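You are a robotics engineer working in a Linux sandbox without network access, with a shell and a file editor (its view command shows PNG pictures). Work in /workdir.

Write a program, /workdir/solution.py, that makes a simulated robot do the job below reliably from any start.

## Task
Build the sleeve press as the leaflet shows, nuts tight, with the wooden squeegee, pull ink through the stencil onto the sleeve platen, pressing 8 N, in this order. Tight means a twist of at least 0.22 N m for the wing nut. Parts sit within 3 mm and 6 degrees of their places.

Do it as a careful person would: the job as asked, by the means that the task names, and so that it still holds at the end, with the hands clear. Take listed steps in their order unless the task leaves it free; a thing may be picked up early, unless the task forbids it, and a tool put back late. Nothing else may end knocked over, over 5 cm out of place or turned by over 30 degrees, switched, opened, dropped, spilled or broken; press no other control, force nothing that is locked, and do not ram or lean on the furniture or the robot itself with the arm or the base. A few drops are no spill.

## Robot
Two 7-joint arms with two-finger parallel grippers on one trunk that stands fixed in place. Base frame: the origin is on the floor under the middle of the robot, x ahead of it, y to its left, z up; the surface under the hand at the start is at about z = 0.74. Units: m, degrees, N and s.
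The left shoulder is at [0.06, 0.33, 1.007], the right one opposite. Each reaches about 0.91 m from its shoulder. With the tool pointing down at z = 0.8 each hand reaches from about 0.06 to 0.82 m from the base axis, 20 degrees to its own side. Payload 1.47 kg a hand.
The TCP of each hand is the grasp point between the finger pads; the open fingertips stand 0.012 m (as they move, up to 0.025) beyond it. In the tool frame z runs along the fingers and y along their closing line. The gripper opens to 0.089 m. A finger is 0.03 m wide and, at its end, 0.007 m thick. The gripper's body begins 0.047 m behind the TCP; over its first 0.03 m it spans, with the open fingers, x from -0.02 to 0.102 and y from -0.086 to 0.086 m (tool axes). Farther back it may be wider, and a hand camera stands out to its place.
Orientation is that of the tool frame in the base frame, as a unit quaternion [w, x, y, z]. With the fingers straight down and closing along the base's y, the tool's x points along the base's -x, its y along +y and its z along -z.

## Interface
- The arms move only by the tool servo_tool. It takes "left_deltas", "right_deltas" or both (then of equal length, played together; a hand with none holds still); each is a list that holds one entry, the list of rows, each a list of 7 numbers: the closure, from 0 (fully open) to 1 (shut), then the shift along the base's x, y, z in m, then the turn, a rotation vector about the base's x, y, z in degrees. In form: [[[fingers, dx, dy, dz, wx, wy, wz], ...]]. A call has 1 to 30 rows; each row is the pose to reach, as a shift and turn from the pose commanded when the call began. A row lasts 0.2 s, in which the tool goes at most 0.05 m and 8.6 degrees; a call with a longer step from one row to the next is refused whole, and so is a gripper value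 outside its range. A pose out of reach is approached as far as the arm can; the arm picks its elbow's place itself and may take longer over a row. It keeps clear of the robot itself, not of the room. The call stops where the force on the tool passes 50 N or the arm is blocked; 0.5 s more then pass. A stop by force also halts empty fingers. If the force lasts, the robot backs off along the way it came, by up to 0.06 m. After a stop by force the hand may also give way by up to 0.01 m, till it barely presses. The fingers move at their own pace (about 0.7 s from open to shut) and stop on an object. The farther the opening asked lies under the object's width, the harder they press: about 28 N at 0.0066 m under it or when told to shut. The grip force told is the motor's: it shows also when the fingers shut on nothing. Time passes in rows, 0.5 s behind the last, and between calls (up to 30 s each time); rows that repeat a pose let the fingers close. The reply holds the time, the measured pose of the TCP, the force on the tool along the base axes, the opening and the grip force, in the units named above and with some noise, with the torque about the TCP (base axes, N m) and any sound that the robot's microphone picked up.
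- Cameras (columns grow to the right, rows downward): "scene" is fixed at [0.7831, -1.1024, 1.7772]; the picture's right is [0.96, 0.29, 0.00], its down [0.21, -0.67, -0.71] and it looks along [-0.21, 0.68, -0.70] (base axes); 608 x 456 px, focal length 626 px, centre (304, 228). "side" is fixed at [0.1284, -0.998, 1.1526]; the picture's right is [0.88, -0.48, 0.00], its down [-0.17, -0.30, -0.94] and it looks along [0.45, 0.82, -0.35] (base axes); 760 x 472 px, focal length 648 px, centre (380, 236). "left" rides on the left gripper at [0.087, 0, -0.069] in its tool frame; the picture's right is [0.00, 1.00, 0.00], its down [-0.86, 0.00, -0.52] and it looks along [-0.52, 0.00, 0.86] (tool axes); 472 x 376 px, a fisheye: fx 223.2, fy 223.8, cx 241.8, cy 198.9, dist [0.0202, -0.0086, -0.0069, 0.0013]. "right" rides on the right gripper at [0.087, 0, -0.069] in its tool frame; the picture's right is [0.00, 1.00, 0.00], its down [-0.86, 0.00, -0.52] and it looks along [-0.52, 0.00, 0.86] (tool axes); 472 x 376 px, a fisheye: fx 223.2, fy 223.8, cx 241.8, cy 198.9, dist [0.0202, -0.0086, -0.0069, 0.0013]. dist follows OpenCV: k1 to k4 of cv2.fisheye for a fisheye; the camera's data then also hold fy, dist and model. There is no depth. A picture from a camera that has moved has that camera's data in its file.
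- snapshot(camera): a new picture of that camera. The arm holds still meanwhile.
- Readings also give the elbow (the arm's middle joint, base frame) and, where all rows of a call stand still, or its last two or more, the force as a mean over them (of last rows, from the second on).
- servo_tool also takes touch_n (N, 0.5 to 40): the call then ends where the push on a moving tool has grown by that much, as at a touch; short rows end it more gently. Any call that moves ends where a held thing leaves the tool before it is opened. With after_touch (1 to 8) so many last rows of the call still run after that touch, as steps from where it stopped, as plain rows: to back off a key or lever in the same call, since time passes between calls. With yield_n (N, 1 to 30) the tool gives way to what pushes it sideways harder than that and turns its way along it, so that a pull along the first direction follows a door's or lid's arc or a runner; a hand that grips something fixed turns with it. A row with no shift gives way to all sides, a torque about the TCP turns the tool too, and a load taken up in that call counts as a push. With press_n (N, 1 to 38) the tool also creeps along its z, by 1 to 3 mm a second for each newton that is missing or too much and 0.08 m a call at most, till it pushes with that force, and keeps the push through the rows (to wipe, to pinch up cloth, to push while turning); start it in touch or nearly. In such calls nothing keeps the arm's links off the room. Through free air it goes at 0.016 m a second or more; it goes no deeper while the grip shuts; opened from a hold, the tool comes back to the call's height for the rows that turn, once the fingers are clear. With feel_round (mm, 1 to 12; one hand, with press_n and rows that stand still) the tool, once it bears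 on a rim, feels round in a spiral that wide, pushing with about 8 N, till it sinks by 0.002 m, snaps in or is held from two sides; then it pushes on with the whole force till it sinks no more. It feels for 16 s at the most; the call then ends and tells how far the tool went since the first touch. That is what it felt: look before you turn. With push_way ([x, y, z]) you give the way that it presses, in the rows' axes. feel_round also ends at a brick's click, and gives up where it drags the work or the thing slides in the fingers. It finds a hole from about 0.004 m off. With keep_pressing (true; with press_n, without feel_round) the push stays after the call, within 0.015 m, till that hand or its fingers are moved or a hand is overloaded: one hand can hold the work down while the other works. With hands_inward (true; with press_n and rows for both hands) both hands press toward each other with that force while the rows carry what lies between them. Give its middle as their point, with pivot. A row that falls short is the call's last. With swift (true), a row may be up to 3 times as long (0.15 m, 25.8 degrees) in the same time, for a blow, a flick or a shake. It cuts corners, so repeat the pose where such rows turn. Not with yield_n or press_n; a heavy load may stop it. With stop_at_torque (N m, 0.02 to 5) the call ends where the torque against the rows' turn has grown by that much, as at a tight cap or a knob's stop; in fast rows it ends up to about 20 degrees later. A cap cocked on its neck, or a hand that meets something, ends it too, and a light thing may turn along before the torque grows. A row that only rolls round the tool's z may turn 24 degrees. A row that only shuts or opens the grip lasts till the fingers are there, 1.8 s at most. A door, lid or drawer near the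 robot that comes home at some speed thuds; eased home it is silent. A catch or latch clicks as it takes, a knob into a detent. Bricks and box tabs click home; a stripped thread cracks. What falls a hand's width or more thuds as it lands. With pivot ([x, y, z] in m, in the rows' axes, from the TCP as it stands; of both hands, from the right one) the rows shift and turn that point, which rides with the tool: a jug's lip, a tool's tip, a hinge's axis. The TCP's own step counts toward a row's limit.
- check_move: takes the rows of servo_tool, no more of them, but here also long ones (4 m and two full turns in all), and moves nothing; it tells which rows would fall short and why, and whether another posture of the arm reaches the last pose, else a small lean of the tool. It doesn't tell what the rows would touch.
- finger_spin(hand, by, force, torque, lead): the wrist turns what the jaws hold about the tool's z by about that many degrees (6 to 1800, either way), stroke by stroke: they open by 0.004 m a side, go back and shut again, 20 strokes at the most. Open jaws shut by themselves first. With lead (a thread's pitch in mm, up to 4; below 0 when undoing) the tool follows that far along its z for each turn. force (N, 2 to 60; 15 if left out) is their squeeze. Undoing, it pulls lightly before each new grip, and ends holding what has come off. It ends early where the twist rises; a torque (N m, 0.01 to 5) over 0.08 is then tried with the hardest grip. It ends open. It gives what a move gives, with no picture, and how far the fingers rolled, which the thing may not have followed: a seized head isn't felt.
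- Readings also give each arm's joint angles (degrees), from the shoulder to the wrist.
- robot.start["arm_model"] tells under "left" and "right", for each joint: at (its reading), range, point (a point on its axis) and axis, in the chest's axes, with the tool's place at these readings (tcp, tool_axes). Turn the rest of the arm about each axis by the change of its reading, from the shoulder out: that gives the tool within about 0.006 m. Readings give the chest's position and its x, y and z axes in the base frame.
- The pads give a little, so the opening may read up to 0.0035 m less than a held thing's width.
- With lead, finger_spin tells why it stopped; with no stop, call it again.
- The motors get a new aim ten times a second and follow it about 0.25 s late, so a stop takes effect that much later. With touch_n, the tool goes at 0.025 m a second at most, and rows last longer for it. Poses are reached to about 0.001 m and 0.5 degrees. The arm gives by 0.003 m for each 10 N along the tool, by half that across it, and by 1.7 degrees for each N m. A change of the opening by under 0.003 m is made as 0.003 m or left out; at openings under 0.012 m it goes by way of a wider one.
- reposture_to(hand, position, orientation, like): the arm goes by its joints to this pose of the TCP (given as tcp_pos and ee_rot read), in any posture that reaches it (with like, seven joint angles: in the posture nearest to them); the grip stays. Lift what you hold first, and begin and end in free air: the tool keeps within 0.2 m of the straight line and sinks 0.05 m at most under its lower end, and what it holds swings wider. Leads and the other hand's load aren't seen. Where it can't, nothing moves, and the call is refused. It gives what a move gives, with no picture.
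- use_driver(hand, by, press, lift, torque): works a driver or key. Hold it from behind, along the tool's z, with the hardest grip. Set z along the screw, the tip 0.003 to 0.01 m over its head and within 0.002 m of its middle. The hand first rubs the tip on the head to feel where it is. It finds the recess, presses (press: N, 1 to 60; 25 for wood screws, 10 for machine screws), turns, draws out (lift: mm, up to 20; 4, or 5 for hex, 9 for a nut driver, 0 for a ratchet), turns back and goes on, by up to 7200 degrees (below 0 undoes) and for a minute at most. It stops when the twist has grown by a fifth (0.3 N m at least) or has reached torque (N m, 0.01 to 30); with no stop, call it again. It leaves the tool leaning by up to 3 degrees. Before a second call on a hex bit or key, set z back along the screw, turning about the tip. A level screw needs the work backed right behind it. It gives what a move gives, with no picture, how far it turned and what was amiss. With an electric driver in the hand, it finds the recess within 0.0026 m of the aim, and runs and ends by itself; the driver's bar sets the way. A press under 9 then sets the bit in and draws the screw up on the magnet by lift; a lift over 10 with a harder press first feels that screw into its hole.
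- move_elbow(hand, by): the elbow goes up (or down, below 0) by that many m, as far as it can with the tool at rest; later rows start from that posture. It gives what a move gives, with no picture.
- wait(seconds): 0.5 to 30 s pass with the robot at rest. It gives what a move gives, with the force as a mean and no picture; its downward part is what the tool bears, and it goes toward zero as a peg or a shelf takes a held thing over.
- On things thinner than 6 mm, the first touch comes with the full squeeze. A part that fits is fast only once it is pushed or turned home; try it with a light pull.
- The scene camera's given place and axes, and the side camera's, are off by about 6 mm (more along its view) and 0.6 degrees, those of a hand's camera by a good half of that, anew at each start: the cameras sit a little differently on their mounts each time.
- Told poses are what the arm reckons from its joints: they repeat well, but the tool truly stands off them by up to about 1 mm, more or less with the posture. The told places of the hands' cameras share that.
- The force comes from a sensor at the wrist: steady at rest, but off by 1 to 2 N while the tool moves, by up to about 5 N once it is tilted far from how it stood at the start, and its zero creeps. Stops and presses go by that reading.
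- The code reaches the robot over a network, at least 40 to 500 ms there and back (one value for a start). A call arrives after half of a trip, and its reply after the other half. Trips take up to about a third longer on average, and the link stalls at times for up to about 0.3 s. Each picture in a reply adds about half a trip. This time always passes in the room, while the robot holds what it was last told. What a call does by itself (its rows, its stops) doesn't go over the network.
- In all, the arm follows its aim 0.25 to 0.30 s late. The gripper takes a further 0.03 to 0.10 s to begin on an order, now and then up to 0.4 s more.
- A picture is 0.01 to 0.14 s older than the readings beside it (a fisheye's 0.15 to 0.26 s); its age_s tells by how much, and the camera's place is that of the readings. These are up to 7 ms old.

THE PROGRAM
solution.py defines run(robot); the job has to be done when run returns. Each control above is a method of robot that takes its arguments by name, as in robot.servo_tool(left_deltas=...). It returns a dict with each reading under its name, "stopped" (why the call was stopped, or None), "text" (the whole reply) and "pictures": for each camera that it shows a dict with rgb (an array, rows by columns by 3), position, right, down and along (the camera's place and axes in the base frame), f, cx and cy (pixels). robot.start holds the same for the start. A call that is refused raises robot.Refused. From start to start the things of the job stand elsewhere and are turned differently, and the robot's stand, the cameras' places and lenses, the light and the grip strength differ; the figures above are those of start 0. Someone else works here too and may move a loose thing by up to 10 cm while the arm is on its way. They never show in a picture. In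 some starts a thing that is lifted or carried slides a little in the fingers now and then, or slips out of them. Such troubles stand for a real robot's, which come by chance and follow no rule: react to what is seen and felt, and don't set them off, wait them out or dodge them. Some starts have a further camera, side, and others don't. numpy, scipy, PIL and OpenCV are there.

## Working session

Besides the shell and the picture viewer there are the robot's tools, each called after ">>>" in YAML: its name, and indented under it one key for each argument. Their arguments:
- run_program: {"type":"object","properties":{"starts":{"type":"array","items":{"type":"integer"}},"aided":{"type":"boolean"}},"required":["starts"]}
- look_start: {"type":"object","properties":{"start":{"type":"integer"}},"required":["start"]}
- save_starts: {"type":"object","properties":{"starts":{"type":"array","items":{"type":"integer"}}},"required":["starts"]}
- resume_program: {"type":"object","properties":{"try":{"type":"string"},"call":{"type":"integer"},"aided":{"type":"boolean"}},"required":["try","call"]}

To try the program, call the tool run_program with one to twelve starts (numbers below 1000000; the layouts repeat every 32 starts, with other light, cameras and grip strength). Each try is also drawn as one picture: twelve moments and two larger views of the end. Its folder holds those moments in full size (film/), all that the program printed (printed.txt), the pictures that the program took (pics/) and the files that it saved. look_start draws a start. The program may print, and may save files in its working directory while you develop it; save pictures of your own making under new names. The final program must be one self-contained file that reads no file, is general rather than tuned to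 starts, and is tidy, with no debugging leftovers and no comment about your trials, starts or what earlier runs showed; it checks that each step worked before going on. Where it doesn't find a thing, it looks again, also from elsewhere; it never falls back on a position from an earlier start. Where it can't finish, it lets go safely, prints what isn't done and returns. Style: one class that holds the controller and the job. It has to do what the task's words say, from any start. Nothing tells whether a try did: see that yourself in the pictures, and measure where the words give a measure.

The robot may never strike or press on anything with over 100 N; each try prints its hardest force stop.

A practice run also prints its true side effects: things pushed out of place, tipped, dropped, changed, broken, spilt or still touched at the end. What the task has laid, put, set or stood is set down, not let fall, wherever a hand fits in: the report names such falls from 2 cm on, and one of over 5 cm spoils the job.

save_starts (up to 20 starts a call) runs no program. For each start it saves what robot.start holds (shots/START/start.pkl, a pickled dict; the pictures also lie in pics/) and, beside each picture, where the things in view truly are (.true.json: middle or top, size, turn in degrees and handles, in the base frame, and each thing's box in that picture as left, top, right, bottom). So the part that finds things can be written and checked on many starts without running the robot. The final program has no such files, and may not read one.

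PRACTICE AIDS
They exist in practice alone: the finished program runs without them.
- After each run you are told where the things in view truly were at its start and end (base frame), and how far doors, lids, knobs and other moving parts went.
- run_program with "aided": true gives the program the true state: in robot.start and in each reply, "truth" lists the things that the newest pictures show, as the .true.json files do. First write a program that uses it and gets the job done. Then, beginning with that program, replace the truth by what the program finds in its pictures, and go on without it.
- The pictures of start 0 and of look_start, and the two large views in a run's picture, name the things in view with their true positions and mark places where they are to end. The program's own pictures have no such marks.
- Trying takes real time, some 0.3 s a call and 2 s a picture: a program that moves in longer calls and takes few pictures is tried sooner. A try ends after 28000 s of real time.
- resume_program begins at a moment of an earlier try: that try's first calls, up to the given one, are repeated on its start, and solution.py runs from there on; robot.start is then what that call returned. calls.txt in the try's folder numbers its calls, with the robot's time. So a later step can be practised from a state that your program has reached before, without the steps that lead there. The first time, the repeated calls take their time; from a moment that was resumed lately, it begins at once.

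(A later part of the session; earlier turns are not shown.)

```bash
cd /workdir/dev && sed -n 451,864p p5_job.py
```

```text
                part.stuck = 0
                return plan
        part.stuck += 1
        if part.stuck > 1:
            self.nudge(part, ground)
        raise RuntimeError('there is no room for the fingers')

    def nudge(self, part, ground):
        """Moves a part that the fingers can't get round to where they can."""
        part.sure, part.fumbled = False, 0
        self.use(min(SIDE, key=lambda hand: norm(part.pose[:3, 3] - self.shoulder[hand])))
        strokes = sorted(nudges(part.name, part.pose, ground), key=lambda stroke: stroke.cost + 0.15 * self.whim()
                         + 0.1 * strain(self.shoulder[self.hand], stroke.start, self.base))
        for stroke in strokes[:8]:
            if self.reaches(stroke.start):
                self.opening[self.hand] = 0
                self.go_over(stroke.start)
                touched = self.descend(shifted(stroke.start, UP * -3 * stroke.on_top), 8) > 1
                if touched and stroke.on_top:
                    self.step(stroke.way, shift=4, press_n=5, push_way=[0, 0, -1])
                elif not touched and not stroke.on_top:
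                    self.step(stroke.way, shift=4, touch_n=8)
                return

    def sweep_platen(self):
        """Wipes the loose platen's face with the shut fingers, because a black part doesn't show on it."""
        platen = self.find('platen')
        self.use(min(SIDE, key=lambda hand: norm(platen.pose[:3, 3] - self.shoulder[hand])))
        for start, way in sweeps(self.shoulder[self.hand], platen.pose, self.ground()):
            self.opening[self.hand] = 0
            self.go_over(start)
            if self.descend(start, 25) > 1:
                self.step(-way / 5, shift=4, press_n=5, push_way=[0, 0, -1])
            else:
                self.step(way, shift=5, touch_n=6)
        self.survey()

    def take_up(self, part, grasp, origin):
        """Notes the hand's load and the tool pose that puts it back."""
        least = SAFE_LEVEL if any(other.pose is None for other in self.parts) else LOW_LEVEL
        self.load = SimpleNamespace(part=part, grasp=grasp, origin=origin, skyline=skyline(self.ground(part), least),
                                    points=apply(inv(grasp.in_part), SHAPES[part.name].edge))

    def allow_for(self, slide):
        """Notes that the load has slid down in the fingers."""
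        grasp, origin = self.load.grasp, shifted(self.load.origin, UP * slide)
        grasp.in_part = grasp.in_part @ inv(self.load.origin) @ origin
        self.take_up(self.load.part, grasp, origin)

    def pick(self, part, grasp):
        shape = SHAPES[part.name]
        part.sure = False
        self.opening[self.hand] = OPEN
        views, others = self.sight(grasp.tool), [(BASE, self.base), *self.things(part)]
        pose, support = refine(shape, part.pose, views, (2, 2, 1.5, 0.1, 0.1, 4), others=others)
        change = apply(pose, shape.centre) - apply(part.pose, shape.centre)
        if support < 0.3 or norm(change * [1, 1, 0.5]) > 3.5:
            raise RuntimeError('it is not where it was')
        part.pose = shifted(pose, -UP * change[2])
        target = part.pose @ grasp.in_part
        self.opening[self.hand] = opening_for(grasp.width)
        self.go_over(lead_in(shape, part.pose, target))
        part.fumbled += 1
        if abs(target[2, 1]) > 0.05:
            self.descend(lead_in(shape, part.pose, target), 0)
        beyond = grasp.grounded * (5 if part.name == 'nut' else 3)
        if self.descend(shifted(target, UP * -beyond), 6 + beyond) > 1.5 + beyond:
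            raise RuntimeError('something is in the way of the fingers')
        if grasp.grounded:
            self.step(UP * (0.1 + max(0, fingertip(grasp.width) - fingertip(self.opening[self.hand]))))
        self.grip(grasp.width - 10)
        if not self.holds(grasp.width):
            self.grip(opening_for(grasp.width))
            raise RuntimeError('the grip missed')
        part.fumbled = 0
        if part.home is None:
            part.home = part.pose if part.first_seen is None or tilt_of(part.pose) < 5 else part.first_seen
        aside = unit(target[:3, 0] * [1, 1, 0])
        grasp.in_part = inv(part.pose) @ shifted(target, aside * (aside @ (self.tool() - target)[:3, 3]))
        self.take_up(part, grasp, self.tool())
        if part.stage == PLACED and part.name in FASTENINGS and self.step(UP * 6, shift=1, touch_n=4):
            part.stage = FAST
            raise RuntimeError('it is fast already')
        part.stage = LOOSE
        self.rise()
        if not self.holds(grasp.width):
            raise RuntimeError('it slipped out of the fingers')

    def release(self):
        part, grasp = self.load.part, self.load.grasp
        part.pose, self.load = self.tool() @ inv(grasp.in_part), None
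        self.grip(opening_for(grasp.width))

    def set_down(self, place):
        self.go_over(place)
        if self.descend(shifted(place, UP * -5), 10) > 11:
            raise RuntimeError('something is in the way')
        self.release()
        self.rise()

    def fetch(self, name, goals):
        """Picks up a part and carries it to above one of the goals, which are poses in the press frame.

        A part that lies on its side or can't be taken straight there is first set down elsewhere. Returns the
        tool pose that puts the part at its goal.
        """
        hides_base = name == 'screen'
        for _ in range(5):
            part = self.find(name)
            plan = self.plan(part, [self.base @ goal for goal in goals])
            if plan.goal is None:
                self.pick(part, plan.grasp)
                self.set_down(plan.place)
                continue
            goal = inv(self.base) @ plan.goal
            if hides_base:
                self.opening[self.hand] = OPEN
                self.review(name, plan.place)
            self.pick(part, plan.grasp)
            if not hides_base:
                self.review(name, plan.place)
            return self.base @ goal @ plan.grasp.in_part
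        raise RuntimeError('it does not come to stand where it can be taken')

    def put_back(self):
        """Lowers the load to where it came from; away from the table's edge if it has slid so far that it may fall."""
        if not self.load or self.load.part.stage > LOOSE or not self.holds(self.load.grasp.width):
            return
        part, start = self.load.part, (self.load.origin @ inv(self.load.grasp.in_part))[:3, 3]
        self.travel(self.load.origin)
        slide = self.descend(shifted(self.load.origin, UP * -3), 9) - 3
        spots = [spot for spot in free_spots(part.name, self.ground(part)) if inland(self.base, spot)]
        if slide > 6 and spots and not inland(self.base, start):
            self.allow_for(slide)
            place = shifted(self.load.origin, min(spots - start, key=norm))
            self.travel(place)
            self.descend(shifted(place, UP * -(slide + 3)), slide + 9)

    def let_go(self):
        if self.load:
            self.release()
        elif self.reading('grip_force') > 5 and self.reading('width') > 0.0012:
            self.grip(min(self.reading('width') * 1000 + 10, OPEN))

    def attempt(self, name, action, *arguments):
        """Tells whether an action goes through without a setback."""
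        try:
            action(*arguments)
            return True
        except (RuntimeError, self.robot.Refused) as setback:
            print(f'{name}: {setback}')
            return False

    def persist(self, name, action, *arguments):
        """Tells whether a step gets done. After a setback the hand gets clear and the step starts afresh."""
        for self.setbacks in range(ATTEMPTS):
            if self.setbacks % 4 == 3 and self.parts:
                self.attempt('looking round', self.survey)
            if self.attempt(name, action, *arguments):
                return True
            for move in (self.put_back, self.let_go, self.rise, self.untangle):
                self.attempt('getting clear', move)
        return False

    # ------------------------------------------------------------ the steps

    def sink(self, level, free):
        """Goes slowly on down to a height while it makes headway, giving way to what pushes the hand sideways."""
        for _ in range(6):
            start = self.tool()[2, 3]
            push = (self.reading('contact_force') - free) * [1, 1, 0]
            if norm(push) > 1.5:
                self.step(push / STIFFNESS)
            if not self.step(UP * (level - self.tool()[2, 3]), shift=1.2, touch_n=4) or start - self.tool()[2, 3] < 0.4:
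                break
        return self.tool()[2, 3]

    def feel_round(self, middle, radius, depth):
        """Bears lightly on what holds the part up while the hand spirals outward, until it drops where it fits.

        Tells whether it found the part held from the side.
        """
        level = self.tool()[2, 3]
        sway = min(3, 50 * radius / SHAPES[self.load.part.name].radius)
        centre, phase = (middle @ inv(self.load.grasp.in_part))[:3, 3], self.random.uniform(0, 360)
        shares = np.sqrt(np.linspace(0, 1, max(24, int(5 * radius ** 2))))
        spiral = [shifted(turned_about(middle, centre, UP * sway * share * np.sin(0.9 * k)),
                          rot(UP * (phase + 360 * share * max(2, radius / 0.7))) @ [radius * share, 0, 0])
                  for k, share in enumerate(shares)]
        self.step(UP * -depth)
        while spiral and self.tool()[2, 3] > level - 0.9:
            piece, spiral = [shifted(pose, UP * (self.tool() - pose)[2, 3]) for pose in spiral[:12]], spiral[12:]
            if self.follow(piece, shift=1.6, touch_n=8):
                return True
        return False

    def insert(self, place, entry, rest):
        """Lowers the held part over its posts to its seat, feeling for the way wherever it catches.

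        A part that stops a little short but is held from the side, or is most of the way down, is seated, too: it has
        slid or turned in the fingers.
        """
        clear = entry + 5 + 0.05 * SHAPES[self.load.part.name].radius
        self.go_over(place)
        if self.descend(shifted(place, UP * (clear + 1)), 0) > 2:
            raise RuntimeError('something is in the way')
        self.follow([shifted(place, UP * clear)])
        free, caught, tries = self.reading('contact_force'), self.hover(place), []
        while (gap := self.sink(place[2, 3] - 2.5, free) - place[2, 3]) > rest and self.load.part.stage < FAST:
            if self.tool()[2, 3] < caught[2, 3] - 2.5:
                caught, tries = self.tool(), []
            if (sum(tries) > 1 and gap < rest + 3.5) or (len(tries) == 4 and gap < entry / 3):
                break
            if len(tries) == 4:
                raise RuntimeError('it does not go down')
            more = 0.4 * len(tries)
            tries.append(self.feel_round(caught, (1.3 + more) * (1.6 if gap > entry - 2.5 else 1), 1.8 + more))
        if not self.holds(self.load.grasp.width):
            raise RuntimeError('it slipped out of the fingers')

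    def come_over(self, part):
        """Brings the better placed hand over a part to fasten it, leaning no more than its reach calls for.

        Returns the tool pose with the fingers down on the part.
        """
        def pose(turn, lean):
            axes = rot(self.base[:3, 1] * -lean) @ tool_turn(bearing(part.pose[:3, 0]) + turn)
            return frame(part.pose[:3, 3] + UP * (height + 4) - axes[:, 2] * (fingertip(opening) - 4), axes)

        def effort(way):
            hand, turn, lean = way
            return strain(self.shoulder[hand], pose(turn, lean), self.base) + lean / 1.5 + 3 * (hand != self.hand)

        opening, height, turns = FASTENINGS[part.name]
        self.rise()
        hand, *way = min(product(SIDE, turns, range(0, 16, 2)), key=effort)
        if hand != self.hand:
            self.use(hand)
            self.opening[hand] = OPEN
            self.sight_base(self.sight(pose(*way)))
        self.opening[hand] = opening
        self.go_over(pose(*way))
        return pose(*way)

    def click(self, part):
        """Presses a part home from above until it clicks."""
        target = self.come_over(part)
        free = self.reading('contact_force')
        self.descend(shifted(target, UP * -2), 14)
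        for _ in range(30):
            push = self.reading('contact_force') - free
            if part.stage == FAST or push[2] > 41 or self.tool()[2, 3] < target[2, 3] - 8:
                break
            self.step([*push[:2] / STIFFNESS, -1.5 if push[2] < 35 else -0.8])
        if part.stage < FAST:
            raise RuntimeError('it does not click home')

    def tighten(self, free):
        """Turns a seated nut on in small steps. Tells whether the twist gets high enough."""
        for _ in range(20):
            torque = self.reading('moment')[2] - free
            if torque > TIGHT_TORQUE:
                print(f'wing nut tightened with {torque:.2f} N m')
                return True
            if self.roll() < -150:
                break
            self.spin(self.tool(), -np.clip((TIGHT_TORQUE - torque) * 28, 1.8, 8), 5)
        return False

    def screw_down(self, part):
        """Runs a wing nut down its stud, half a turn at a time between the open fingers, and tightens it."""
        def centred():
            tool = self.tool()
            return frame([*home[:2, 3], tool[2, 3]], swing(tool[:3, 2], home[:3, 2]) @ tool[:3, :3])

        home, gaps = self.come_over(part), []
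        seat, last = self.base[2, 3] + NUT_SEAT, twist_of(home[:3, :3]) - self.roll() - 95
        self.descend(home)
        while len(gaps) < 6 or gaps[-6] - 1 > gaps[-1] > -4:
            part.stage = FAST if len(gaps) > 3 else part.stage
            self.grip(9)
            self.descend(shifted(centred(), UP * -5), 5)
            gaps.append(apply(self.tool(), UP * fingertip(9))[2] - 10 - seat)
            free = self.reading('moment')[2]
            ahead = wrap(last - twist_of(self.tool()[:3, :3]) + 90) - 90
            self.step(UP * 1.5)
            stopped = ahead < 0 and self.spin(centred(), ahead, 20 if gaps[-1] > 2.5 else 11, stop_at_torque=0.15)
            tight = stopped and gaps[-1] < 3 and self.tighten(free)
            part.pose = frame([*part.pose[:2, 3], seat + max(gaps[-1], 0)], UP * (twist_of(self.tool()[:3, :3]) + 11))
            self.grip(47)
            if tight:
                return
            self.spin(centred(), 191 if self.roll() < -45 else 11, 23)
        part.stage = PLACED
        raise RuntimeError('the nut does not run down')

    def confirm(self, part):
        """Looks whether a part sits where it was put; once more, and from elsewhere, if it doesn't seem to."""
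        self.rise()
        self.opening[self.hand] = OPEN
        views = self.sight(self.tool())
        self.sight_base(views)
        if not self.shows(part, views):
            goal = part.pose
            self.inspect(part)
            if not coincide(SHAPES[part.name], part.pose, goal):
                raise RuntimeError('it does not sit in its place')
            part.pose = goal

    def seats(self, name):
        """The poses in the press frame at which a part of this name is still wanted."""
        places, turns = LEAFLET.get(name, [(), ()])[:2]
        taken = [apply(inv(self.base), part.pose[:3, 3]) for part in self.parts
                 if part.name == name and part.stage == FITTED]
        return [frame(place, UP * turn) for place in places for turn in turns
                if all(norm(spot - place) > 30 for spot in taken)]

    def place(self, name, goals, entry, rest):
        """Puts a part down at one of the goals, unless it is there already, and returns it."""
        part = self.find(name)
        goal = next((goal for goal in self.base @ np.array(goals) if coincide(SHAPES[name], part.pose, goal)
                     and angle_between(part.pose[:3, 0], goal[:3, 0]) < 16), None)
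        if goal is None or (part.stage > LOOSE and name in FASTENINGS):
            place = self.fetch(name, goals)
            part, goal = self.load.part, place @ inv(self.load.grasp.in_part)
            self.insert(place, entry, rest)
            self.release()
        part.stage, part.sure = max(part.stage, PLACED), False
        part.pose = shifted(goal, (part.pose - goal)[:3, 3] * [1, 1, 0] * (name in FASTENINGS))
        return part

    def restore(self, name):
        """Sees to it that what a part is to go on is in place, if that is in doubt."""
        while any(part.name == BENEATH.get(name) and part.stage < FITTED for part in self.parts):
            self.fit(BENEATH[name])

    def fit(self, name):
        """Fits one more part of this name."""
        self.restore(name)
        part = (next((part for part in self.parts if part.name == name and part.stage == FAST), None)
                or self.place(name, self.seats(name), *LEAFLET[name][2:]))
        if name == 'nut':
            self.screw_down(part)
        elif name not in FASTENINGS:
            self.confirm(part)
        elif part.stage < FAST:
            self.click(part)
        part.stage = FITTED
        self.rise()

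    def look_at_stencil(self):
        self.rise()
        self.follow([self.tool()] * 3)
        return stencil_patch(self.look(), next(part.pose for part in self.parts if part.name == 'screen'))

    def pull(self):
        """Pulls the squeegee over the whole stencil and looks whether the ink has gone through."""
        self.restore('squeegee')
        place = self.fetch('squeegee', [frame((STROKE_START, 0, STENCIL_LEVEL), UP * turn) for turn in (90, 270)])
        self.go_over(place)
        self.blank = self.look_at_stencil() if self.blank is None else self.blank
        self.follow([self.tool()] * 6)
        free = self.reading('contact_force')[2]
        self.descend(shifted(place, UP * -5), 26)
        press = dict(press_n=PRINT_FORCE + SQUEEGEE_WEIGHT + free, push_way=[0, 0, -1], keep_pressing=True)
        self.follow([self.tool()] * 15, **press)
        slide = (self.tool() - place)[2, 3]
        if not -6 < slide < 22:
            raise RuntimeError('the blade does not meet the stencil')
        self.allow_for(slide)
        self.step(self.base[:3, 0] * (STROKE_END - STROKE_START), shift=4.7, **press)
        force = self.reading('contact_force')[2] - free
        share = inked_share(self.blank, self.look_at_stencil())
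        print(f'stroke pulled with {force:.1f} N; {share:.0%} of the print shows')
        if share < 0.8:
            raise RuntimeError('the print is not whole')

    def put_away(self):
        """Stands the squeegee back where it stood before it was taken, but not on the very edge of the board."""
        if load := self.load:
            pose = load.origin @ inv(load.grasp.in_part)
            load.origin = shifted(load.origin, off_edge('squeegee', pose, self.ground(load.part)))
            if inland(self.base, pose[:3, 3]):
                self.insert(load.origin, RACK_DEPTH, 4)
                self.release()
                self.rise()
            else:
                self.set_down(load.origin)
        part = self.find('squeegee')
        home = shifted(part.home, off_edge('squeegee', part.home, self.ground(part)))
        offset = inv(home) @ part.pose
        if norm(offset[:3, 3]) > 15 or tilt_of(offset) > 10 or abs(wrap(bearing(offset[:3, 0]), 180)) > 15:
            goals = [inv(self.base) @ home @ frame(turn=UP * turn) for turn in (0, 180)]
            self.confirm(self.place('squeegee', goals, RACK_DEPTH, 4))

    def look_over(self):
        """Makes sure at the end that the screen still lies in its place."""
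        self.restore('squeegee')
        self.opening[self.hand] = OPEN
        middle = within_reach(self.shoulder[self.hand], self.base[:3, 3], 610)
        self.review('squeegee', frame(middle, tool_turn(bearing(middle - self.shoulder[self.hand]))))

    def work(self):
        steps = [('finding the press', self.get_bearings)]
        steps += [(f'fitting a {name}', self.fit, name) for name in LEAFLET for _ in range(STOCK[name])]
        steps += [('printing', self.pull), ('putting the squeegee back', self.put_away), ('checking', self.look_over)]
        while steps and self.persist(*steps[0]):
            steps.pop(0)
        self.attempt('getting clear', self.park)
        print(f'Not done: {", ".join(step[0] for step in steps)}.' if steps else 'Done.')


def run(robot):
    PressBuilder(robot).work()
```

```bash
cd /workdir/dev && cat p1_geo.py p2_model.py
```

```text
"""Builds the sleeve press from its loose parts and pulls one print with the squeegee.

Lengths are in mm, angles in degrees, forces in N. A pose is a 4 x 4 matrix. A part's own frame has its origin in
the middle of its underside, z up and x along its length. The press frame has its origin in the middle of the base's
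top and x toward the studs.
"""
import re
from contextlib import suppress
from functools import lru_cache
from itertools import islice, product
from types import SimpleNamespace

import cv2
import numpy as np
from scipy.spatial import ConvexHull
from scipy.spatial.transform import Rotation

UP = np.array([0., 0., 1.])
DOWN = np.diag([-1., 1., -1.])
inv = np.linalg.inv
norm = np.linalg.norm


# ---------------------------------------------------------------- geometry

def rot(vector):
    return Rotation.from_rotvec(vector, degrees=True).as_matrix()


def rotvec(matrix):
    return Rotation.from_matrix(matrix).as_rotvec(degrees=True)


def unit(v):
    return v / np.maximum(norm(v, axis=-1, keepdims=True), 1e-12)


def wrap(angle, period=360):
    return (angle + period / 2) % period - period / 2


def angle_between(a, b):
    return np.degrees(np.arccos(np.clip(np.sum(unit(a) * unit(b), axis=-1), -1, 1)))


def bearing(v):
    return np.degrees(np.arctan2(v[..., 1], v[..., 0]))


def frame(place=(0, 0, 0), turn=(0, 0, 0)):
    """A pose from a position and a rotation (vector or matrix)."""
    pose = np.eye(4)
    pose[:3, :3] = turn if np.ndim(turn) == 2 else rot(turn)
    pose[:3, 3] = place
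    return pose


def apply(pose, points):
    return np.asarray(points) @ pose[:3, :3].T + pose[:3, 3]


def shifted(pose, by):
    return frame(pose[:3, 3] + by, pose[:3, :3])


def turned_about(pose, point, turn):
    return frame(point, turn) @ frame(-np.asarray(point)) @ pose


def swing(start, end):
    """The shortest rotation that takes one direction to another."""
    axis = np.cross(start, end)
    return rot((unit(axis) if norm(axis) > 1e-9 else np.array([1., 0, 0])) * angle_between(start, end))


def tool_turn(azimuth, lean=0.):
    """Tool orientation with the camera's side toward azimuth; a positive lean raises the camera."""
    return rot([0, 0, azimuth + 180]) @ rot([0, lean, 0]) @ DOWN


def twist_of(turn):
    """The azimuth that the camera's side has once the tool is swung to point straight down."""
    return bearing(swing(turn[:, 2], -UP) @ turn[:, 0])


def box(xs, ys, zs):
    return np.array([[x, y, z] for x in xs for y in ys for z in zs], float)


def lattice(ranges, pitch):
    """Points all over the surface of a box."""
    axes = [np.linspace(a, b, int(abs(b - a) // pitch) + 2) for a, b in ranges]
    grid = np.stack(np.meshgrid(*axes, indexing='ij'), axis=-1)
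    surface = np.ones(grid.shape[:3], bool)
    surface[1:-1, 1:-1, 1:-1] = False
    return grid[surface]


def lathe(profile, x=0., y=0., sides=32):
    """A convex solid of revolution from (radius, height) pairs."""
    angles = np.arange(sides) * 2 * np.pi / sides
    return np.array([[x + r * np.cos(a), y + r * np.sin(a), z] for r, z in profile for a in angles])


def slab(outline, thickness, side=1):
    """A convex plate in the x-z plane from (x, z) pairs, mirrored in x if side is -1."""
    return np.array([[side * x, y, z] for x, z in outline for y in (-thickness / 2, thickness / 2)], float)


def fingertip(opening):
    """How far the fingertips stand beyond the TCP."""
    return np.sqrt(51.1 ** 2 - (opening / 2 - 10) ** 2) - 25.6


# ---------------------------------------------------------------- models

def make_shape(pieces, rims=(), pitch=1.5):
    """A rigid thing made of coloured convex solids, with points along its edges for matching against pictures.

    A rim is the mouth of a hole: (x, y, z, radius, 1 if it faces up or -1 if it faces down).
    """
    colours, solids = zip(*pieces)
    faces, edges = [], []
    for solid in solids:
        hull = ConvexHull(solid)
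        faces.append(np.unique(hull.equations.round(5), axis=0))
        for i, (corners, neighbours) in enumerate(zip(hull.simplices, hull.neighbors)):
            for k, j in enumerate(neighbours):
                first, second = hull.equations[i, :3], hull.equations[j, :3]
                if j > i and first @ second < 0.9999:
                    a, b = solid[np.delete(corners, k)]
                    count = max(1, round(norm(b - a) / pitch))
                    edges += [[a + (b - a) * (n + 0.5) / count, unit(b - a), first, second] for n in range(count)]
    creases = len(edges)
    for x, y, z, radius, facing in rims:
        for a in np.linspace(0, 2 * np.pi, 20, endpoint=False):
            edges.append([[x + radius * np.cos(a), y + radius * np.sin(a), z], [-np.sin(a), np.cos(a), 0],
                          facing * UP, facing * UP])
    edge, tangent, first, second = np.array(edges).transpose(1, 0, 2)
    sharp = np.sum(first * second, axis=1) < 0.8
    sharp[creases:] = True
    points = np.vstack(solids)
    centre = (points.min(0) + points.max(0)) / 2
    return SimpleNamespace(colours=colours, solids=solids, points=points, centre=centre, faces=faces, edge=edge,
                           radius=norm(points - centre, axis=1).max(), tangent=tangent, first=first, second=second,
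                           sharp=sharp)


def hides(shape, points, eye):
    """Which of the points the shape hides from the eye; all in its own frame."""
    hidden = np.zeros(len(points), bool)
    for faces in shape.faces:
        height = points @ faces[:, :3].T + faces[:, 3]
        rate = (eye - points) @ faces[:, :3].T
        crossing = -height / np.where(abs(rate) < 1e-9, 1e-9, rate)
        hidden |= np.where(rate < 0, crossing, 0).max(1).clip(0) < np.where(rate >= 0, crossing, 1).min(1)
    return hidden


def visible_edges(shape, eye):
    """The shape's edge points that are seen from the eye, and which of them lie on an outline."""
    first = np.sum(shape.first * (eye - shape.edge), axis=1)
    second = np.sum(shape.second * (eye - shape.edge), axis=1)
    outline = first * second < 0
    index = np.flatnonzero(outline | (shape.sharp & (first > 0) & (second > 0)))
    index = index[~hides(shape, shape.edge[index] + 0.25 * unit(shape.first[index] + shape.second[index]), eye)]
    return index, outline[index]


def holes(xs, radius, bottom=None, top=None):
    return [(x, 0, z, radius, facing) for x in xs for z, facing in ((bottom, -1), (top, 1)) if z is not None]


TABLE_LEVEL, BOARD_LEVEL, TABLE_EDGE = -30, -18, -204
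STAND_DEPTH, STAND_WIDTH, STAND_HEIGHT = 194, 420, 265
POSTS = [(60, -365), (60, -421)]
STUDS = [(105, -105), (105, 105)]
PEGS = [(-110, -55), (-110, 55)]
WING = [(8, 3.5), (16, 6.5), (19, 13.5), (18, 20), (12.5, 20), (7.5, 9.5)]
HANDLE = [(-28, 25), (28, 25), (28, 71), (24, 75), (-24, 75), (-28, 71)]
CHEEK = [(9, 0), (29, 0), (29, 19), (19, 23), (9, 19)]
MESH = box((-100, 100), (-75, 75), [0.5])

BASE = make_shape([('walnut', box((-130, 130), (-140, 140), (-18, 0)))]
                  + [('metal', lathe([(4, 0), (4, 42), (3, 44)], x, y, 16)) for x, y in STUDS]
                  + [('metal', lathe([(4, 0), (4, 19), (2, 26)], x, 0, 16)) for x in (-45, 35)]
                  + [('metal', lathe([(3.75, 0), (3.75, 6), (1.5, 12)], x, y, 16)) for x, y in PEGS], pitch=4)
BOARD = make_shape([('board', box((-165, 165), (-450, 450), (TABLE_LEVEL, BOARD_LEVEL)))]
                   + [('pine', box((40 + s * 6, 40 + s * 20), (175, 245), (BOARD_LEVEL, 1))) for s in (1, -1)]
                   + [('pine', box((x - 9, x + 9), (275, 435), (BOARD_LEVEL, -10))) for x in (-55, 125)]
                   + [('pine', lathe([(r, BOARD_LEVEL), (r, top)], x, y, 12))
                      for x, y in POSTS for r, top in ((7, -9), (3.5, 1))], pitch=20)
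SHAPES = {
    'spacer': make_shape([('black', lathe([(10, 0), (10, 18)]))], holes([0], 4.5, 0, 18)),
    'rail': make_shape([('redwood', box((-125, 125), (-19, 19), (0, 12)))]
                       + [('metal', lathe([(2.5, 12), (2.5, 19), (1.5, 21)], x, 0, 8)) for x in (-20, 20)],
                       holes([-105, 105], 5, 0, 12), pitch=3),
    'washer': make_shape([('metal', lathe([(12, 0), (12, 3)]))], holes([0], 4.5, 0, 3)),
    'nut': make_shape([('metal', lathe([(8, 0), (8, 10)], sides=24))] + [('metal', slab(WING, 3, s)) for s in (1, -1)],
                      holes([0], 4, 0, 10), pitch=1.2),
    'fork': make_shape([('yellow', box((-29, 29), (-8, 8), (0, 4)))]
                       + [('yellow', slab(CHEEK, 16, s)) for s in (1, -1)], holes([-20, 20], 3.5, 0)),
    'riser': make_shape([('pine', box((-58, 58), (-18, 18), (0, 17)))], holes([-40, 40], 5, 0, 17), pitch=2.5),
    'platen': make_shape([('black', box((-75, 75), (-28, 28), (9, 12))), ('pine', box((-75, 75), (-28, 28), (0, 9)))],
                         holes([-40, 40], 5, 0), pitch=3),
    'pad': make_shape([('blue', lathe([(15, 0), (15, 30)])),
                       ('metal', lathe([(3, 30), (3, 38), (1.2, 43)], sides=12))], holes([0], 4, 0)),
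    'screen': make_shape([('metal', box((-100, 100), (s * 57, s * 75), (0, 18))) for s in (1, -1)]
                         + [('metal', box((s * 82, s * 100), (-75, 75), (0, 18))) for s in (1, -1)]
                         + [('metal', box((100, 118), (-7, 7), (9, 17)))], pitch=4),
    'squeegee': make_shape([('redwood', slab(HANDLE, 22)),
                            ('yellow', box((-30, 30), (-4, 4), (0, 25)))], pitch=2),
}

# The ways in which each part can rest: (tilt about its x, roll about its z, the turn after which it looks the same).
RESTS = {
    'spacer': [(0, 0, 0), (90, 0, 180)],
    'rail': [(0, 0, 180)],
    'washer': [(0, 0, 0)],
    'nut': [(0, 0, 180), (90, 0, 360), (92, 18, 360), (92, -18, 360), (119, 0, 360), (180, 0, 180)],
    'fork': [(0, 0, 180), (90, 0, 360), (90, 90, 360), (180, 0, 180)],
    'riser': [(0, 0, 180), (90, 0, 180)],
    'platen': [(0, 0, 180)],
    'pad': [(0, 0, 0), (90, 0, 360)],
    'screen': [(0, 0, 360)],
    'squeegee': [(0, 0, 180), (90, 0, 360), (90, 90, 360), (180, 0, 180)],
}

# Each material's log brightness and two log tints relative to the board's, then their spreads.
COLOURS = {
    'board': ((-0.03, 0, 0), (0.16, 0.018, 0.011)),
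    'table': ((-0.17, -0.27, -0.11), (0.3, 0.028, 0.022)),
    'walnut': ((-0.55, 0.02, 0.09), (0.17, 0.045, 0.016)),
    'redwood': ((-0.46, 0.16, 0.125), (0.19, 0.06, 0.025)),
    'pine': ((-0.2, 0.19, 0), (0.22, 0.04, 0.02)),
    'black': ((-0.95, -0.24, 0.03), (0.22, 0.06, 0.02)),
    'metal': ((0, -0.2, 0.02), (0.28, 0.06, 0.017)),
    'blue': ((-0.35, -0.84, -0.11), (0.3, 0.13, 0.06)),
    'yellow': ((-0.25, 0.7, -0.36), (0.32, 0.2, 0.13)),
}
LOOKALIKES = [{'metal', 'black'}, {'black', 'blue'}, {'redwood', 'pine'}, {'pine', 'yellow'}]
TINTS = np.array([[1 / 3, 1 / 3, 1 / 3], [0.55, 0.28, -0.83], [0.83, -1.38, 0.55]], np.float32)


OPEN, WRIST_HEIGHT, WRIST_OFFSET = 88.8, 247, 76
CAMERA = np.array([87., 0, -69])


def gripper_boxes(narrowest, widest):
    """Boxes in the tool frame round the fingers as they move between two openings, then round the rest of the hand."""
    tip, half = fingertip(narrowest), widest / 2
    fingers, rest = [], []
    for s in (1, -1):
        fingers += [((-15.5, 15.5), (s * narrowest / 2, s * (half + 7)), (tip - 40, tip)),
                    ((-7.5, 7.5), (s * (half + 7), s * (half + 15)), (tip - 40, tip - 12))]
        rest += [((-15, 15), (s * half, s * (half + 24)), (tip - 60, tip - 36)),
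                 ((-13, 13), (s * half, s * (half + 44)), (-95, tip - 58))]
    rest += [((-26, 26), (-53, 53), (-95, -47)), ((-39, 39), (-53, 53), (-200, -95)),
             ((-58, -34), (-19, 19), (-122, -86)), ((70, 114), (-20, 20), (-108, -62))]
    return fingers, rest


@lru_cache(maxsize=64)
def gripper_points(narrowest, widest):
    """Points on the fingers, then on the rest of the hand and wherever the wrist may be, in the tool frame."""
    fingers, rest = gripper_boxes(narrowest, widest)
    wrist = [rot([0, 0, a]) @ ([WRIST_OFFSET, 0, -WRIST_HEIGHT] + rot([0, b, 0]) @ [45, 0, 0])
             for a in range(-125, 126, 10) for b in range(0, 360, 30)]
    return np.vstack([lattice(b, 4) for b in fingers]), np.vstack([lattice(b, 12) for b in rest] + [wrist])


# ---------------------------------------------------------------- the lie of the ground

MAP_CORNER, MAP_CELL, MAP_SIZE = np.array([-300., -640]), 2, (640, 380)


def ground_level(points):
    """The height of the table, board or base under points of the press frame."""
    x, y = abs(points[..., 0]), abs(points[..., 1])
    return np.where((x < 130) & (y < 140), 0, np.where((x < 165) & (y < 450), BOARD_LEVEL, TABLE_LEVEL))


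def stand_level(stand, points, margin):
    """The height of the leaflet's stand, whose face leans back, within a margin of points of the press frame."""
    x, y, _ = np.moveaxis(apply(inv(stand), points), -1, 0)
    rise = np.clip(2 * (x + STAND_DEPTH / 2 + margin), 0, STAND_HEIGHT + margin)
    return TABLE_LEVEL + rise * (abs(y) < STAND_WIDTH / 2 + margin)


def disc(radius):
    return cv2.getStructuringElement(cv2.MORPH_ELLIPSE, (2 * round(radius / MAP_CELL) + 1,) * 2)


def height_maps(base, stand, things):
    """How high things stand over the press frame: exactly, with a narrow margin round them and with a wide one."""
    heights = np.full(MAP_SIZE, TABLE_LEVEL, np.float32)
    solids = [apply(inv(base) @ pose, solid) for shape, pose in [(BOARD, base), (BASE, base), *things]
              for solid in shape.solids + (MESH,) * (shape is SHAPES['screen'])]
    for solid in sorted(solids, key=lambda solid: solid[:, 2].max()):
        paint(heights, (solid[:, :2] - MAP_CORNER) / MAP_CELL, round(solid[:, 2].max(), 1))
    y, x = np.indices(MAP_SIZE) * MAP_CELL + MAP_CORNER[::-1, None, None]
    with_stand = np.maximum(heights, np.float32(stand_level(stand, np.dstack([x, y, 0 * x]), 4)))
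    return SimpleNamespace(base=base, back=inv(base), stand=stand, things=things, tops=heights, exact=with_stand,
                           narrow=cv2.dilate(with_stand, disc(2)), wide=cv2.dilate(with_stand, disc(8)))


def height_under(heights, points):
    cells = ((points[..., :2] - MAP_CORNER) / MAP_CELL).round().astype(int).clip(0, np.array(MAP_SIZE[::-1]) - 1)
    return heights[cells[..., 1], cells[..., 0]]
```

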